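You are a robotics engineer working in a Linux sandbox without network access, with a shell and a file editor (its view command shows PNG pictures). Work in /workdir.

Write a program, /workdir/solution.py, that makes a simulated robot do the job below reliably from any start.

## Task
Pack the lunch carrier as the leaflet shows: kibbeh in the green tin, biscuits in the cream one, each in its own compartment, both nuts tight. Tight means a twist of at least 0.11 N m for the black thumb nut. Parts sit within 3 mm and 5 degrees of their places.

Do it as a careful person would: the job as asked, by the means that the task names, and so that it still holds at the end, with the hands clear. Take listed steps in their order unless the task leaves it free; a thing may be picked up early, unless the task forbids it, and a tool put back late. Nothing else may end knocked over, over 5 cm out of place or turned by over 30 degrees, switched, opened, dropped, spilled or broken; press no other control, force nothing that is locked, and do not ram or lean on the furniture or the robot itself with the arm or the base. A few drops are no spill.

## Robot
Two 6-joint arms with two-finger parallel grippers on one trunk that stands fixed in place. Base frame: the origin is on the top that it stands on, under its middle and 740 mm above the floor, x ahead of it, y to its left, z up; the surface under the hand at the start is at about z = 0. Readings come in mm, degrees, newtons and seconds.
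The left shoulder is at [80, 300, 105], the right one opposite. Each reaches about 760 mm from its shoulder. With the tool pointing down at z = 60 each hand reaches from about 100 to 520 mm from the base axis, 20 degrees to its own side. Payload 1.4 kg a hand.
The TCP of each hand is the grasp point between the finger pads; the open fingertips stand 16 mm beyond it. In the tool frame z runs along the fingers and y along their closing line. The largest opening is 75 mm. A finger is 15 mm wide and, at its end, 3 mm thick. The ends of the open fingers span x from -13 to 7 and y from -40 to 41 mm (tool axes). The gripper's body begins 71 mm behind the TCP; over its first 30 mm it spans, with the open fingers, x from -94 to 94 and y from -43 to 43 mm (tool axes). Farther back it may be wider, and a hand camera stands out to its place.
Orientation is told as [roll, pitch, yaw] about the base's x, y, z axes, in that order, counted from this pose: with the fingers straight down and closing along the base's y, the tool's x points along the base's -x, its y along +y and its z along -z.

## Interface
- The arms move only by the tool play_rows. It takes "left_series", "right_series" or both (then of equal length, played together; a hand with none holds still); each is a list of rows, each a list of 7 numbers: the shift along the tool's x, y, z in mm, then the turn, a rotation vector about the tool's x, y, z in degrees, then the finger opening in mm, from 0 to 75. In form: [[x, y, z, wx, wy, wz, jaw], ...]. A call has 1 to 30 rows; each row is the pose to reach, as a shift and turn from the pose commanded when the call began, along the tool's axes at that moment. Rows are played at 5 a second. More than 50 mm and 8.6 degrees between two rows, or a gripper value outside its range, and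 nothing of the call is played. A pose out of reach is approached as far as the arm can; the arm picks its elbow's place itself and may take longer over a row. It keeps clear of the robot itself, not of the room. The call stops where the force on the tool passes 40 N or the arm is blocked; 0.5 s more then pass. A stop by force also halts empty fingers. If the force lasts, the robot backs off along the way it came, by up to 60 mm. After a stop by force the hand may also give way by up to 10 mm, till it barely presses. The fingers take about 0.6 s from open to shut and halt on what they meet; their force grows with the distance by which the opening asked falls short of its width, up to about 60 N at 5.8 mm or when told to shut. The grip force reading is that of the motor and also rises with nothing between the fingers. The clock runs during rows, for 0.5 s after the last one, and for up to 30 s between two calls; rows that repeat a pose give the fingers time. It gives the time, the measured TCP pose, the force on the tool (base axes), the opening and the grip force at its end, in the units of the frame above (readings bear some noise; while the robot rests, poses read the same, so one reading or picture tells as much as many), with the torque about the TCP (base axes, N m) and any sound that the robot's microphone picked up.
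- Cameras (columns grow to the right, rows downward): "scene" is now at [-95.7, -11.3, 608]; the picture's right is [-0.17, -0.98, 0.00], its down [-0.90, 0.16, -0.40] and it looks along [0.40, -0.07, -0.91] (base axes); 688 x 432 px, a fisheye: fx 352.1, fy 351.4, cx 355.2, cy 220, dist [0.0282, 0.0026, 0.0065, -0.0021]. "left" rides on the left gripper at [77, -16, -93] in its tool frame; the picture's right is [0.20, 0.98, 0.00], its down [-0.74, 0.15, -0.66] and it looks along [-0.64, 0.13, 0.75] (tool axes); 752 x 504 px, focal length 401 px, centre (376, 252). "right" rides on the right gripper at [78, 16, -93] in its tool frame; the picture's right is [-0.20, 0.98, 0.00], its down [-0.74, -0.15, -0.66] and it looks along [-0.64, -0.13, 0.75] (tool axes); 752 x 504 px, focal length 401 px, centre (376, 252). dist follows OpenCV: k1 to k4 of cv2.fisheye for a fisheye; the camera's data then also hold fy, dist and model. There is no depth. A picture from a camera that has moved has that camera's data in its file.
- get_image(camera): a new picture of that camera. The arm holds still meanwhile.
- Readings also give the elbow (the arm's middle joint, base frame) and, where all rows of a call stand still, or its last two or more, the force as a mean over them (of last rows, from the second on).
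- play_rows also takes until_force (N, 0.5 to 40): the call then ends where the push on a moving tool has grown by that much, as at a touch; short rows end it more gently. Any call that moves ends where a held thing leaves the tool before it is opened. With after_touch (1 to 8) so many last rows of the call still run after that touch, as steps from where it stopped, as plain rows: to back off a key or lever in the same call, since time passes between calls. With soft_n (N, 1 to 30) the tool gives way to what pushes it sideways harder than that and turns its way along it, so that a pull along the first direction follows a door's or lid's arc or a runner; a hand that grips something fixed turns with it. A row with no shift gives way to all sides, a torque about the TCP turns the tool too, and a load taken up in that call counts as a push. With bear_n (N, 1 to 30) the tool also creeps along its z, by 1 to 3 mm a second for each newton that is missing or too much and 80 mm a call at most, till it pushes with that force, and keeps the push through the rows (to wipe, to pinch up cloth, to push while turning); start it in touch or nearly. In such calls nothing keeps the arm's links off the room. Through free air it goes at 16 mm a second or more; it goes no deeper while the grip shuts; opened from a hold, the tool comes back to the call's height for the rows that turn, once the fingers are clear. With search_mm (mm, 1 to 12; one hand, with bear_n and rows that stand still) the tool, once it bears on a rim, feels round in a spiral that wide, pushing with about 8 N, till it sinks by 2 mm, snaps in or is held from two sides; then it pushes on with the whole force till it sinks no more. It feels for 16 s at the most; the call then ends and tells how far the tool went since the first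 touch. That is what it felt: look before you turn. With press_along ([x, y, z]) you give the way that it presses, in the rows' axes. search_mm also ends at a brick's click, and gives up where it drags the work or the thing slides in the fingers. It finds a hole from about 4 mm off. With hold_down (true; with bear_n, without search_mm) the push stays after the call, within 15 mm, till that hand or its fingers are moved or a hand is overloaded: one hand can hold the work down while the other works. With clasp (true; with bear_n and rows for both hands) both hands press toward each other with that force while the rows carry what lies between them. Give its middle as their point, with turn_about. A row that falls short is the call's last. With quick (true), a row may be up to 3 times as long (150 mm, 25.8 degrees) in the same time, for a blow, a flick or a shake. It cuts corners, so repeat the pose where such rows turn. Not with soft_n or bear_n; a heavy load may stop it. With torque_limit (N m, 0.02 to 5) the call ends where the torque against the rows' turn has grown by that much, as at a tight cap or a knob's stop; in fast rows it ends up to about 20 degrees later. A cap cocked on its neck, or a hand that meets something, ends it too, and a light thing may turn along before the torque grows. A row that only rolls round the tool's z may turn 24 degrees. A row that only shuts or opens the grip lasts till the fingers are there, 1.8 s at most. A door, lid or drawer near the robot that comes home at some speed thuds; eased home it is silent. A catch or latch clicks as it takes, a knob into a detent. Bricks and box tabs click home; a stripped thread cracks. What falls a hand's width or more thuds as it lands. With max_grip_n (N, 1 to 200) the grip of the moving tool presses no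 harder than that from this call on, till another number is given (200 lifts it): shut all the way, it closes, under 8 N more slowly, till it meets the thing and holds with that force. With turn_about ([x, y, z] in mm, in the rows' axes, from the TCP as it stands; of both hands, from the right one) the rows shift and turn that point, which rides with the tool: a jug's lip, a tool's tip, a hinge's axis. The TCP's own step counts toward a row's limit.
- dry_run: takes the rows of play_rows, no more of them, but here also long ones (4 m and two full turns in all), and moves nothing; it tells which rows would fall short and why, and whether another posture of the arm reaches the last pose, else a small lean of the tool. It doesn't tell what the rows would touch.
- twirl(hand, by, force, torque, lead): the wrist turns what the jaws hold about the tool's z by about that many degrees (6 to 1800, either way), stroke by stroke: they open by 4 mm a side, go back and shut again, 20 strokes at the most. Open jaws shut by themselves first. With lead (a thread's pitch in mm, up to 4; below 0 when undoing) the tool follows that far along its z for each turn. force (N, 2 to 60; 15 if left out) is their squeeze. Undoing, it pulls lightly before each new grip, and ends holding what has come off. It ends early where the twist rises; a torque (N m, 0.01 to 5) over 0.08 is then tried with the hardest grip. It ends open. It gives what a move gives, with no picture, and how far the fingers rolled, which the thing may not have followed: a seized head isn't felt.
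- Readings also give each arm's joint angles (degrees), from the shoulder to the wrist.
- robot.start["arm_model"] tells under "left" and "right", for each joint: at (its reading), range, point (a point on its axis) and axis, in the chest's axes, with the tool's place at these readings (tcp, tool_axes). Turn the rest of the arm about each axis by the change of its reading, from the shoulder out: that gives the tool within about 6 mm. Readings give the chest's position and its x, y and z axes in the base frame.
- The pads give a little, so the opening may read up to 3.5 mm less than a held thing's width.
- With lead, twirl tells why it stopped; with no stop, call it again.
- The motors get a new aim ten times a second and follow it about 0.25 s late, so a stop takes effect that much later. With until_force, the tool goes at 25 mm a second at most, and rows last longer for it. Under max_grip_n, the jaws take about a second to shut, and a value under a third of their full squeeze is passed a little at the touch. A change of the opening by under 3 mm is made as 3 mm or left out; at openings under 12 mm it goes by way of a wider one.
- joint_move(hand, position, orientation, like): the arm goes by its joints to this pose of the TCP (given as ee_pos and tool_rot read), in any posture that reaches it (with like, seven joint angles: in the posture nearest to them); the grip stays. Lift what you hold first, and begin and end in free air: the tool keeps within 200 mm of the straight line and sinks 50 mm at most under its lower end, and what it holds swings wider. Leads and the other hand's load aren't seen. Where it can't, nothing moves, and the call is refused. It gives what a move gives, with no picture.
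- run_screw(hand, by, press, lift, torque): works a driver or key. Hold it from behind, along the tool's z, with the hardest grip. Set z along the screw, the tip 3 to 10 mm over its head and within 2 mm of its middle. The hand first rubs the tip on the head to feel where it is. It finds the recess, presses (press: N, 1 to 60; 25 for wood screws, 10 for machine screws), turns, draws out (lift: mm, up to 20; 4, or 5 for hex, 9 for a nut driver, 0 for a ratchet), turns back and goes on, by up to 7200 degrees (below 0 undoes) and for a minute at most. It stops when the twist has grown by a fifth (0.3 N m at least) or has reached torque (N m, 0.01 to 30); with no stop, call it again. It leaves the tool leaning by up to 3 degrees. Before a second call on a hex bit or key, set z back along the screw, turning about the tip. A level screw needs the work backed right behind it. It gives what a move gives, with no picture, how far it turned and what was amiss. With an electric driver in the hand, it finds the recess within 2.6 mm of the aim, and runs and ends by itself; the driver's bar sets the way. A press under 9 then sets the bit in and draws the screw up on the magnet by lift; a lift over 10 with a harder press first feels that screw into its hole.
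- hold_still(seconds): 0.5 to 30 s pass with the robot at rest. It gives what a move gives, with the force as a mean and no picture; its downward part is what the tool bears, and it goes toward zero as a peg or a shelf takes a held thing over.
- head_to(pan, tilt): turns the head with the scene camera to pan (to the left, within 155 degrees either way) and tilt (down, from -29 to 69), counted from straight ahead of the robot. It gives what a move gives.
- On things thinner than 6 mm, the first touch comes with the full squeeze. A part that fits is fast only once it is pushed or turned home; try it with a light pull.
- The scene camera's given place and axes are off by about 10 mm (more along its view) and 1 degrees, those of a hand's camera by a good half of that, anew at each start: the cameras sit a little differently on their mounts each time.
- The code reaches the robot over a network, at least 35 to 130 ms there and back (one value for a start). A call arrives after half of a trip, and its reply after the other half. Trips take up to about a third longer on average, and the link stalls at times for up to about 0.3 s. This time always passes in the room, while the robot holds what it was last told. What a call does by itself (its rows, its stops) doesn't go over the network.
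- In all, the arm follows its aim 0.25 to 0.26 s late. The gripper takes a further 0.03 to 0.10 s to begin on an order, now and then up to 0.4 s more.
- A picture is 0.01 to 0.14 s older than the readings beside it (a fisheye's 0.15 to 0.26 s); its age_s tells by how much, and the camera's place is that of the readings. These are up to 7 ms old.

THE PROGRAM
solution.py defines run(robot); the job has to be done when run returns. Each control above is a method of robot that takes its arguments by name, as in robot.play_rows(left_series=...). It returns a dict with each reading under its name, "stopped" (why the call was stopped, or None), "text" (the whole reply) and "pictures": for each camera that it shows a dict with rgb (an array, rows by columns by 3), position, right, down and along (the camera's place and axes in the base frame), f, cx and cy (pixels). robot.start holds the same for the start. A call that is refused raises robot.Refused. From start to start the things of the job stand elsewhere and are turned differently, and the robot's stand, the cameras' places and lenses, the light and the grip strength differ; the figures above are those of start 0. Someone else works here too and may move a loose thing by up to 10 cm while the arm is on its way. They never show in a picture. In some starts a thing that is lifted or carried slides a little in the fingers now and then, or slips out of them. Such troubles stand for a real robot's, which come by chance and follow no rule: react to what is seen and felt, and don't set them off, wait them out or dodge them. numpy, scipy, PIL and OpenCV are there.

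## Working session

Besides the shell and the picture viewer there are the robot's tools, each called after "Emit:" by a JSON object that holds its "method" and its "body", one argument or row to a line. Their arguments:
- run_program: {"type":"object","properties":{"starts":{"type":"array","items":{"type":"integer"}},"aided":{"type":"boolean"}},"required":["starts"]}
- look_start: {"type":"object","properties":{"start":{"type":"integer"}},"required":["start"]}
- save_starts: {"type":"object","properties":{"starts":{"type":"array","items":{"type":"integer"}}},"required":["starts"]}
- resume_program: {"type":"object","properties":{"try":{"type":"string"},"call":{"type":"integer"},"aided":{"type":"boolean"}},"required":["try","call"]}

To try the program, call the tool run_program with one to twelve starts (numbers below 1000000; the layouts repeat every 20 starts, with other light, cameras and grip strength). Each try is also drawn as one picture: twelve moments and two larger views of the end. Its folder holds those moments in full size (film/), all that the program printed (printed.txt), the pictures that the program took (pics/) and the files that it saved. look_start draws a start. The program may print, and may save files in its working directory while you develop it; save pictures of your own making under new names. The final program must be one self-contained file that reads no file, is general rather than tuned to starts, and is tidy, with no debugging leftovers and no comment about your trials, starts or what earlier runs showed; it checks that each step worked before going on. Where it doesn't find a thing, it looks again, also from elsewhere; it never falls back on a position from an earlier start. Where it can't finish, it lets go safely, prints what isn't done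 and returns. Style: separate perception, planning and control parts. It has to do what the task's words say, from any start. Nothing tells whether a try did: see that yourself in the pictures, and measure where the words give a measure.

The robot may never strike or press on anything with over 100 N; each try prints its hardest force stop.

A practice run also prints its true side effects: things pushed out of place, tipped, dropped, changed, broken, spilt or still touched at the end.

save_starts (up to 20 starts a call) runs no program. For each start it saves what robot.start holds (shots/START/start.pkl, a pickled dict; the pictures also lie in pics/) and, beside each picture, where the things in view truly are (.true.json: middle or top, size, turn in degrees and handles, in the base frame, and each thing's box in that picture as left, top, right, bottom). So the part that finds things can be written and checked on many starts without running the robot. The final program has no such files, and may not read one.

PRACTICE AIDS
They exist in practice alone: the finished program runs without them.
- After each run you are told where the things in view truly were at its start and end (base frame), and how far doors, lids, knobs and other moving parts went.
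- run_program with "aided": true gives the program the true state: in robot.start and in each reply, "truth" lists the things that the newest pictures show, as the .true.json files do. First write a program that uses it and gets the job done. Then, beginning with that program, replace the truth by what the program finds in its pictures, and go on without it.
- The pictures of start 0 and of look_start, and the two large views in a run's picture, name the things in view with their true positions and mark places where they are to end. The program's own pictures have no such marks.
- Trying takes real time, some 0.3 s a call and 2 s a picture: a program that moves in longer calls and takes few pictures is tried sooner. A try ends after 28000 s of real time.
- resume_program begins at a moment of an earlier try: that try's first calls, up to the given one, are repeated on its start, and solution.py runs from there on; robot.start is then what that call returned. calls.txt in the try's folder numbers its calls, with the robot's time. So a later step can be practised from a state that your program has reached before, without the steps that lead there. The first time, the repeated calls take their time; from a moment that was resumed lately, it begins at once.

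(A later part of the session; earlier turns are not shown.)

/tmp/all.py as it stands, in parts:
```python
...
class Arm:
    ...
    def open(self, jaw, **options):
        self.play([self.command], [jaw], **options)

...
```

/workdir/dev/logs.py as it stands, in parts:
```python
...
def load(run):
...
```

```bash
cd /workdir && grep -h "approach .* lags" runs/035_*/trace.txt runs/034*/trace.txt | sed -E 's/ +/ /g' | cut -c1-140 | head -50; grep -c . runs/035_start12/trace.txt; grep -E "measure h|stroke|tighten" runs/035_start12/trace.txt | sed -E 's/ +/ /g' | cut -c1-150 | sed -n '1,12p;60,100p'
```

```text
1001 1411s approach left lean15 x11 lags [-0.4 -1.1 0.6 0.1 0.4 -0.2] [-0.4 -0.2 0.3 -0. 0.2 -0.1]
1162 1663s approach left lean15 x16 lags [-1. -0.2 1.1 0.1 0.3 -0.1] [-1.5 0.4 0.3 0.2 0.1 -0. ]
1373 2022s approach left lean15 x11 lags [ 0.3 -0.3 4.3 -0.8 -0.2 -0.2] [ 0.9 -2. 5.3 -0.9 -0.8 0.1]
1399 2053s approach left lean15 x11 lags [-0.7 -0.6 0.2 0.1 0.3 -0.2] [ 0.4 0.1 -0.2 0. 0. 0.2]
1494 2180s approach left lean15 x11 lags [-0.3 -5.7 -0.7 -1.9 0.9 -1.4] [-4.5 7.6 -1.6 1.7 1.4 -0. ]
1186 1454s approach left lean15 x11 lags [-0.3 -0. 0.2 0.1 0.1 -0.4] [ 0.8 0.3 1.2 0.1 0.1 -0. ]
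1329 1681s approach left lean15 x16 lags [ 1.2 0.2 1.1 0.1 -0. 0. ] [0.8 0.2 0.7 0. 0.1 0.1]
1476 1943s approach left lean15 x11 lags [-1.3 -0.1 -1.5 0.1 -0.1 -0.8] [-0.8 -0.4 -0.1 0.1 0. -0.2]
1569 2069s approach left lean15 x16 lags [ 0.5 1. -0.4 0.1 -0.1 -0.6] [ 0.5 1.7 0.3 0.2 -0.2 -0.4]
1084 1693s approach right lean15 x16 lags [-0.4 -0.7 0. -0.1 -0.1 -0.1] [-0.4 -0.1 0. -0. 0.3 0. ]
1163 1836s approach left lean15 x16 lags [-0.5 0. -0.5 0.2 -0. 0. ] [-0.6 -0.6 0.3 0.1 -0.1 0. ]
1304 2097s approach right lean15 x16 lags [ 0.4 -0.4 2.3 0.2 -0.1 -0.4] [ 0.7 0.3 0.6 0.3 0.1 -0.2]
1392 2255s approach right lean15 x16 lags [ 0.8 1.6 -1.4 0.1 -0.1 -0.3] [-0.4 1.7 -0.8 0.4 0.2 -0. ]
1457 2343s approach left lean15 x16 lags [-1.4 -0.9 -0.6 0. 0.3 -0.1] [-0.9 -0.9 -1.3 -0.1 0.3 0.4]
1516 2420s approach right lean15 x16 lags [ 0.5 1.5 -0.8 -0. -0.2 -0.6] [-0.6 1.7 -0.9 -0.1 -0. 0. ]
127 1134s approach left lean15 x16 lags [-0.4 -1.1 0.6 -0.1 0.1 -0.1] [-0.4 -0.2 1.2 0.3 0. 0.4]
224 1315s approach left lean15 x16 lags [ 0.8 -0.4 1.3 0.2 -0.2 0. ] [ 0.5 -0.4 0.9 0. -0.1 0.3]
764
989 1397s measure h5.67 off[-1.7 1.7 28.2] black[366.0, 49.0, 113.0]y-167.0 lunch[307.0, 100.0, 56.0]y-41.0
996 1403s measure h5.50 off[ 0. -0.8 8.5] black[366.0, 49.0, 113.0]y-167.0 lunch[307.0, 100.0, 56.0]y-41.0
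1003 1412s measure h5.45 off[0.5 0.1 0.3] black[366.0, 49.0, 113.0]y-167.0 lunch[307.0, 100.0, 56.0]y-41.0
1007 1421s stroke False 0.07 M[-0.15, 0.26, 0.07] F[3.3, -2.2, 3.7]
1009 1422s measure h5.37 off[-0. 0.7 -0.1] black[366.0, 49.0, 113.0]y114.0 lunch[307.0, 100.0, 56.0]y-41.0
1013 1432s stroke False 0.07 M[-0.05, -0.29, 0.05] F[-4.5, 1.4, 0.1]
1015 1433s measure h5.13 off[1. 1. 1.4] black[366.0, 49.0, 113.0]y33.0 lunch[307.0, 100.0, 56.0]y-41.0
1020 1443s stroke False 0.07 M[-0.04, -0.3, 0.05] F[-6.4, 1.8, -3.0]
1022 1444s measure h5.05 off[-1.2 0.4 0.7] black[366.0, 49.0, 113.0]y-47.0 lunch[308.0, 100.0, 56.0]y-41.0
1027 1453s stroke False 0.07 M[-0.15, -0.06, 0.07] F[-5.5, 3.9, -0.5]
1029 1454s measure h4.74 off[-0.8 0.8 -0.1] black[366.0, 49.0, 113.0]y-126.0 lunch[308.0, 100.0, 56.0]y-41.0
1033 1464s stroke False 0.07 M[-0.16, -0.12, 0.06] F[-5.0, 3.2, -1.0]
1203 1743s measure h3.55 off[ 2.4 -0.2 0. ] black[253.0, 155.0, 111.0]y95.0 lunch[310.0, 101.0, 56.0]y-43.0
1208 1756s stroke False 0.07 M[-0.17, -0.32, 0.04] F[-4.7, 2.2, 0.4]
1210 1757s measure h2.90 off[ 2.8 0.2 -0.1] black[253.0, 155.0, 111.0]y-25.0 lunch[309.0, 101.0, 56.0]y-44.0
1215 1769s stroke False 0.07 M[-0.18, -0.21, 0.06] F[-0.8, -1.0, 0.8]
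1217 1770s measure h2.77 off[ 2.8 -1.3 0.6] black[253.0, 155.0, 111.0]y-145.0 lunch[309.0, 101.0, 56.0]y-44.0
1222 1782s stroke False 0.07 M[-0.16, -0.24, 0.05] F[-3.7, 1.6, -0.1]
1224 1784s measure h2.25 off[2.6 1.4 0.3] black[252.0, 155.0, 110.0]y95.0 lunch[309.0, 101.0, 56.0]y-43.0
1229 1796s stroke False 0.07 M[-0.11, -0.27, 0.05] F[-3.4, 1.2, -0.1]
1231 1797s measure h1.71 off[ 4.7 -0.6 1.1] black[252.0, 155.0, 110.0]y-25.0 lunch[309.0, 102.0, 56.0]y-44.0
1236 1809s stroke False 0.07 M[-0.07, -0.2, 0.01] F[-3.6, 2.1, -0.1]
1238 1810s measure h1.31 off[ 4.2 1.6 -1. ] black[251.0, 156.0, 110.0]y-145.0 lunch[308.0, 102.0, 56.0]y-43.0
1243 1824s stroke False 0.07 M[-0.05, -0.38, 0.08] F[-5.0, 1.4, 0.9]
1245 1825s measure h0.77 off[5.4 0.7 1.3] black[252.0, 157.0, 109.0]y95.0 lunch[308.0, 103.0, 56.0]y-44.0
1250 1837s stroke False 0.07 M[-0.22, -0.22, -0.05] F[0.3, -1.7, 2.5]
1252 1838s measure h0.41 off[ 5.4 -1.3 0.6] black[252.0, 157.0, 109.0]y-25.0 lunch[308.0, 103.0, 56.0]y-44.0
1257 1850s stroke False 0.07 M[-0.27, -0.32, -0.01] F[-0.6, 0.5, 4.0]
1259 1851s measure h-0.05 off[ 6.1 0.3 -0. ] black[252.0, 159.0, 109.0]y-144.0 lunch[306.0, 104.0, 56.0]y-45.0
1264 1864s stroke False 0.07 M[0.02, -0.07, 0.07] F[-3.5, 3.0, 0.1]
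1266 1865s measure h-0.45 off[6.3 0.5 0. ] black[250.0, 159.0, 108.0]y99.0 lunch[306.0, 104.0, 56.0]y-45.0
1271 1877s stroke False 0.07 M[-0.09, -0.48, 0.04] F[-4.0, 2.4, 0.6]
1273 1878s measure h-0.91 off[ 6.1 0.7 -0. ] black[250.0, 159.0, 108.0]y-14.0 lunch[306.0, 104.0, 56.0]y-45.0
1278 1890s stroke False 0.07 M[-0.19, -0.51, 0.05] F[-1.1, 1.3, 4.5]
1280 1892s measure h-0.98 off[7.7 4.2 0.9] black[250.0, 160.0, 108.0]y-112.0 lunch[305.0, 105.0, 56.0]y-45.0
1285 1905s stroke False 0.07 M[-0.09, -0.28, 0.06] F[-4.5, 2.8, 0.3]
1287 1906s measure h-2.51 off[ 4.6 -4. 0.8] black[247.0, 158.0, 108.0]y179.0 lunch[304.0, 105.0, 56.0]y-43.0
1292 1919s stroke False 0.07 M[-0.09, -0.47, 0.0] F[-5.3, 3.1, 0.7]
1300 1932s measure h-1.72 off[-0.4 -5.8 25. ] lunch[314.0, 108.0, 56.0]y-31.0
1306 1937s measure h-2.47 off[-1. -0.5 14.7] lunch[314.0, 108.0, 56.0]y-31.0
1314 1950s measure h-3.65 off[-3.5 2.4 26.4] black[247.0, 148.0, 107.0]y91.0 lunch[314.0, 108.0, 56.0]y-31.0
1321 1955s measure h-3.40 off[-0.5 -1.3 15.3] lunch[314.0, 108.0, 56.0]y-31.0
1330 1969s measure h-3.61 off[ 3.1 0.3 27.4] black[247.0, 148.0, 107.0]y91.0 lunch[314.0, 108.0, 56.0]y-31.0
1337 1975s measure h-4.37 off[-1.8 -0.7 16.3] black[247.0, 148.0, 107.0]y91.0 lunch[314.0, 108.0, 56.0]y-31.0
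1346 1989s measure h-5.05 off[-2.7 4.5 27. ] black[247.0, 147.0, 107.0]y91.0 lunch[314.0, 108.0, 56.0]y-31.0
1353 1995s measure h-5.40 off[-2.9 -1.4 14.1] black[245.0, 149.0, 107.0]y91.0 lunch[313.0, 108.0, 57.0]y-31.0
1362 2010s measure h-4.72 off[-3.7 2.3 20.5] black[247.0, 147.0, 107.0]y91.0 lunch[314.0, 108.0, 56.0]y-31.0
1367 2014s measure h-5.91 off[ 0.5 -0.3 11.4] black[247.0, 147.0, 107.0]y91.0 lunch[314.0, 108.0, 56.0]y-31.0
1375 2024s measure h-5.48 off[-1.6 0.3 -1.6] black[247.0, 147.0, 107.0]y91.0 lunch[314.0, 108.0, 56.0]y-31.0
1380 2031s stroke True 0.07 M[0.09, 0.32, -0.04] F[0.5, 0.9, -0.6]
1382 2032s measure h-5.17 off[ 1.9 -3.7 4.3] black[247.0, 148.0, 107.0]y47.0 lunch[314.0, 108.0, 56.0]y-31.0
1386 2039s measure h0.07 off[ 0.8 -1.7 26.5] black[381.0, 68.0, 109.0]y-35.0 lunch[314.0, 108.0, 56.0]y-31.0
1393 2044s measure h0.10 off[-0.8 0.4 10.7] black[381.0, 68.0, 109.0]y-35.0 lunch[314.0, 108.0, 56.0]y-31.0
```

```bash
cd /workdir && cat dev/grips.py; python - <<'EOF'
import pickle,glob
for d in sorted(glob.glob('/workdir/runs/035_start*'))[:12]:
    L=pickle.load(open(d+'/log.pkl','rb')); seq=[]
    for i,l in enumerate(L):
        if l['call']!='play_rows' or 'out' not in l: continue
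        for s in('left','right'):
            rows=l['kw'].get(s+'_series')
            if rows and len(rows)==1 and max(map(abs,rows[0][:6]))<1e-6 and 29<rows[0][6]<38.6 and rows[0][6]!=36 and rows[0][6] not in (34.0,30.0) or rows and len(rows)==1 and rows[0][6]==34.0 and seq:
                seq.append(f"{rows[0][6]}>{l['out'][s+'_finger_gap']}"+(f"/{l['out'][s+'_finger_force']}" if l['out'][s+'_finger_force']>.5 else '')+('!' if l['out'].get('heard') else ''))
                break
        else:
            if len(seq)>2: print(d[-7:],i,' '.join(seq))
            seq=[]
EOF
```

```text
import sys,glob,pickle
for d in sorted(sum([glob.glob(f'/workdir/runs/{r}*') for r in sys.argv[1:]],[])):
    L=pickle.load(open(d+'/log.pkl','rb')); seq=[]; print(d[-11:])
    for i,l in enumerate(L):
        if l['call']!='play_rows' or 'out' not in l: continue
        k=[k for k in l['kw'] if 'series' in k][0]; s=k[:-7]; rows=l['kw'][k]; j=rows[-1][6]; o=l['out']
        still=max(abs(v) for v in rows[-1][:6])<1e-6
        if still and 28<j<36: seq.append(f"{j}:{o[s+'_finger_gap']}/{o[s+'_finger_force']}"+('!' if o['stopped'] else '')); first=i
        elif seq and not still and 28<j<36: seq.append(f"[{o[s+'_finger_gap']}/{o[s+'_finger_force']}]") if sum('[' in q for q in seq)<2 else None
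        elif seq and not still: print(' ',first,s[0],' '.join(seq)); seq=[]
_start1 524 38.5>38.7 34.5>34.7 38.5>38.7 34.0>33.9/1.2 38.5>38.9 33.5>33.9 38.5>38.9 33.0>33.4/2.2
_start1 585 38.5>38.1 34.5>34.1 38.5>38.1 34.0>34.1 38.5>38.1 33.5>33.1 38.5>38.1 33.0>33.1 38.5>38.1 32.5>32.5/2.1
_start1 647 38.5>38.6 34.5>34.6 38.5>38.6 34.0>34.6 38.5>38.6 33.5>33.4 38.5>38.6 33.0>33.4 38.5>38.6 32.5>32.6/1.0 38.5>38.7 32.0>32.3/3.2
_start1 706 38.5>38.4 34.5>34.4 38.5>38.4 34.0>34.4 38.5>38.4 33.5>33.4/0.9 38.5>38.6 33.0>33.1/2.8
start10 434 38.5>38.4 34.5>34.2 38.5>38.4 34.0>34.2 38.5>38.4 33.5>33.3 38.5>38.4 33.0>33.3 38.5>38.4 32.5>32.8/2.6
start10 495 38.5>38.6 34.5>34.7 38.5>38.6 34.0>33.6 38.5>38.6 33.5>33.6 38.5>38.6 33.0>32.8 38.5>38.6 32.5>32.8 38.5>38.9 32.0>32.5/4.2
start10 555 38.5>38.6 34.5>34.7 38.5>38.6 34.0>33.9/0.8 38.5>38.9 33.5>33.9 38.5>38.9 33.0>33.3/2.6
start10 610 38.5>38.4 34.5>34.2 38.5>38.4 34.0>34.2 38.5>38.4 33.5>33.6/1.7
start11 433 38.5>38.4 34.5>34.4 38.5>38.4 34.0>34.4 38.5>38.4 33.5>33.6/1.4 38.5>38.6 33.0>33.3/3.8
start11 494 38.5>38.2 34.5>34.2 38.5>38.2 34.0>34.2 38.5>38.2 33.5>33.3 38.5>38.2 33.0>33.3 38.5>38.2 32.5>32.6/2.4
start11 553 38.5>38.6 34.5>34.6 38.5>38.6 34.0>33.8/0.9 38.5>38.7 33.5>33.8 38.5>38.7 33.0>33.3/2.7
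start11 616 38.5>38.2 34.5>34.2 38.5>38.2 34.0>34.2 38.5>38.2 33.5>33.4 38.5>38.4 33.0>33.4 38.5>38.6 32.5>33.0/2.1
start12 519 38.5>38.0 34.5>34.0 38.5>38.0 34.0>34.0 38.5>38.0 33.5>32.9 38.5>38.0 33.0>32.9 38.5>38.0 32.5>32.4/2.2
start12 579 38.5>38.3 34.5>34.4 38.5>38.3 34.0>34.4 38.5>38.3 33.5>33.5 38.5>38.3 33.0>33.5 38.5>38.3 32.5>32.6/1.6
start12 648 38.5>38.5 34.5>34.6 38.5>38.5 34.0>33.7 38.5>38.5 33.5>33.7 38.5>38.5 33.0>32.8/0.6 38.5>38.7 32.5>32.8/0.6 38.5>38.9 32.0>32.4/4.0
start12 708 38.5>38.7 34.5>34.7 38.5>38.7 34.0>33.8/0.6 38.5>38.9 33.5>33.8 38.5>38.9 33.0>33.3/3.1
start16 452 38.5>38.0 34.5>34.0 38.5>38.0 34.0>34.0 38.5>38.0 33.5>34.0 38.5>38.0 33.0>33.4/2.2
start16 511 38.5>38.4 34.5>34.4 38.5>38.4 34.0>34.4 38.5>38.4 33.5>33.4 38.5>38.4 33.0>33.4 38.5>38.4 32.5>32.6/1.9
start16 571 38.5>38.0 34.5>34.0 38.5>38.0 34.0>34.1 38.5>38.2 33.5>33.1 38.5>38.2 33.0>33.1 38.5>38.2 32.5>32.4/2.4
start16 632 38.5>38.6 34.5>34.6 38.5>38.6 34.0>33.6 38.5>38.6 33.5>33.6 38.5>38.6 33.0>32.8/0.9 38.5>38.8 32.5>32.8/0.6 38.5>38.8 32.0>32.4/3.7
start16 693 38.5>38.4 34.5>34.4 38.5>38.4 34.0>34.4 38.5>38.4 33.5>33.4 38.5>38.4 33.0>33.4 38.5>38.4 32.5>32.6/2.1
start16 738 38.5>38.6 34.5>34.6 38.5>38.6 34.0>33.6 38.5>38.6 33.5>33.6 38.5>38.6 33.0>32.8/0.8 38.5>38.8 32.5>32.0/10.9
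start18 442 38.5>38.2 34.5>34.1 38.5>38.2 34.0>34.1 38.5>38.2 33.5>33.0 38.5>38.2 33.0>33.0 38.5>38.2 32.5>32.5/2.2
start18 503 38.5>38.5 34.5>34.6 38.5>38.5 34.0>33.5 38.5>38.5 33.5>33.5 38.5>38.5 33.0>32.8/1.4 38.5>38.7 32.5>32.8 38.5>38.7 32.0>32.5/3.6
start18 561 38.5>38.5 34.5>34.6 38.5>38.5 34.0>33.8/1.3 38.5>38.7 33.5>33.8/0.8 38.5>38.7 33.0>33.3/2.2
start18 621 38.5>38.5 34.5>34.3 38.5>38.5 34.0>34.3 38.5>38.5 33.5>33.5/1.3 38.5>38.5 33.0>33.3/3.0
start19 620 38.5>38.1 34.5>34.1 38.5>38.1 34.0>34.1 38.5>38.1 33.5>32.9 38.5>38.1 33.0>32.9 38.5>38.1 32.5>32.5/2.6
start19 679 38.5>38.4 34.5>34.4 38.5>38.4 34.0>34.4 38.5>38.4 33.5>33.5/0.6 38.5>38.4 33.0>32.5/10.0
start19 747 38.5>38.4 34.5>34.4 38.5>38.4 34.0>33.5 38.5>38.4 33.5>33.5 38.5>38.4 33.0>33.5 38.5>38.4 32.5>32.5/0.8 38.5>38.8 32.0>32.5/3.4
start19 814 38.5>38.4 34.5>34.4 38.5>38.4 34.0>34.4 38.5>38.4 33.5>33.5 38.5>38.4 33.0>33.5 38.5>38.4 32.5>32.5/1.5
_start3 571 38.5>38.4 34.5>34.6 38.5>38.4 34.0>33.6 38.5>38.4 33.5>33.6 38.5>38.4 33.0>32.6/1.2 38.5>38.6 32.5>32.9 38.5>38.9 32.0>32.4/3.1
_start3 601 38.5>38.9 34.5>34.8 38.5>38.9 34.0>33.8 38.5>38.9 33.5>33.8/1.0 38.5>38.9 33.0>33.4/2.8
_start3 658 38.5>38.4 34.5>34.3 38.5>38.4 34.0>34.3 38.5>38.4 33.5>33.6 38.5>38.6 33.0>33.1/2.5
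_start3 715 38.5>38.2 34.5>34.1 38.5>38.2 34.0>34.1 38.5>38.2 33.5>33.6/1.8
_start3 799 38.5>38.4 34.5>34.3 38.5>38.4 34.0>34.3 38.5>38.4 33.5>33.4 38.5>38.4 33.0>33.4 38.5>38.4 32.5>32.6/2.1
_start4 432 38.5>38.1 34.5>34.2 38.5>38.1 34.0>34.2 38.5>38.1 33.5>33.0 38.5>38.1 33.0>33.0 38.5>38.1 32.5>32.5/2.4
_start4 493 38.5>38.6 34.5>34.7 38.5>38.6 34.0>33.6 38.5>38.6 33.5>33.6 38.5>38.6 33.0>32.8/0.9 38.5>38.6 32.5>32.8/0.8 38.5>38.9 32.0>32.5/3.3
_start4 562 38.5>38.6 34.5>34.7 38.5>38.6 34.0>33.6 38.5>38.6 33.5>33.6 38.5>38.6 33.0>32.8/1.4 38.5>38.9 32.5>31.9! 38.5>38.1 32.0>31.9 38.5>38.1 31.5>31.9 38.5>38.1 31.0>31.1 38.5>38.1 30.5>31.1
_start4 596 38.5>38.1 34.5>35.0 38.5>38.1 34.0>33.9 38.5>38.1 33.5>33.9 38.5>38.1 33.0>33.3/1.9
_start9 516 38.5>38.3 34.5>34.4 38.5>38.3 34.0>34.4 38.5>38.3 33.5>33.3 38.5>38.3 33.0>33.3 38.5>38.3 32.5>32.6 38.5>38.5 32.0>32.0/3.2
_start9 575 38.5>38.2 34.5>34.0 38.5>38.2 34.0>34.0 38.5>38.2 33.5>33.5/1.4 38.5>38.3 33.0>32.8/11.2
_start9 638 38.5>38.7 34.5>34.7 38.5>38.7 34.0>33.7 38.5>38.7 33.5>33.7 38.5>38.7 33.0>32.8 38.5>38.9 32.5>32.8 38.5>38.9 32.0>32.4/3.1
_start9 670 38.5>38.9 34.5>34.7 38.5>38.9 34.0>33.8 38.5>38.9 33.5>33.8 38.5>38.9 33.0>33.1/1.8
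_start9 716 38.5>38.2 34.5>34.2 38.5>38.2 34.0>34.2 38.5>38.2 33.5>33.1 38.5>38.2 33.0>33.1 38.5>38.2 32.5>32.8/2.1
_start9 760 38.5>38.7 34.5>34.7 38.5>38.7 34.0>33.7 38.5>38.7 33.5>33.7 38.5>38.7 33.0>33.1/2.6
_start9 820 38.5>38.2 34.5>34.0 38.5>38.2 34.0>34.0 38.5>38.2 33.5>33.1 38.5>38.2 33.0>33.1 38.5>38.2 32.5>32.6/2.2
```

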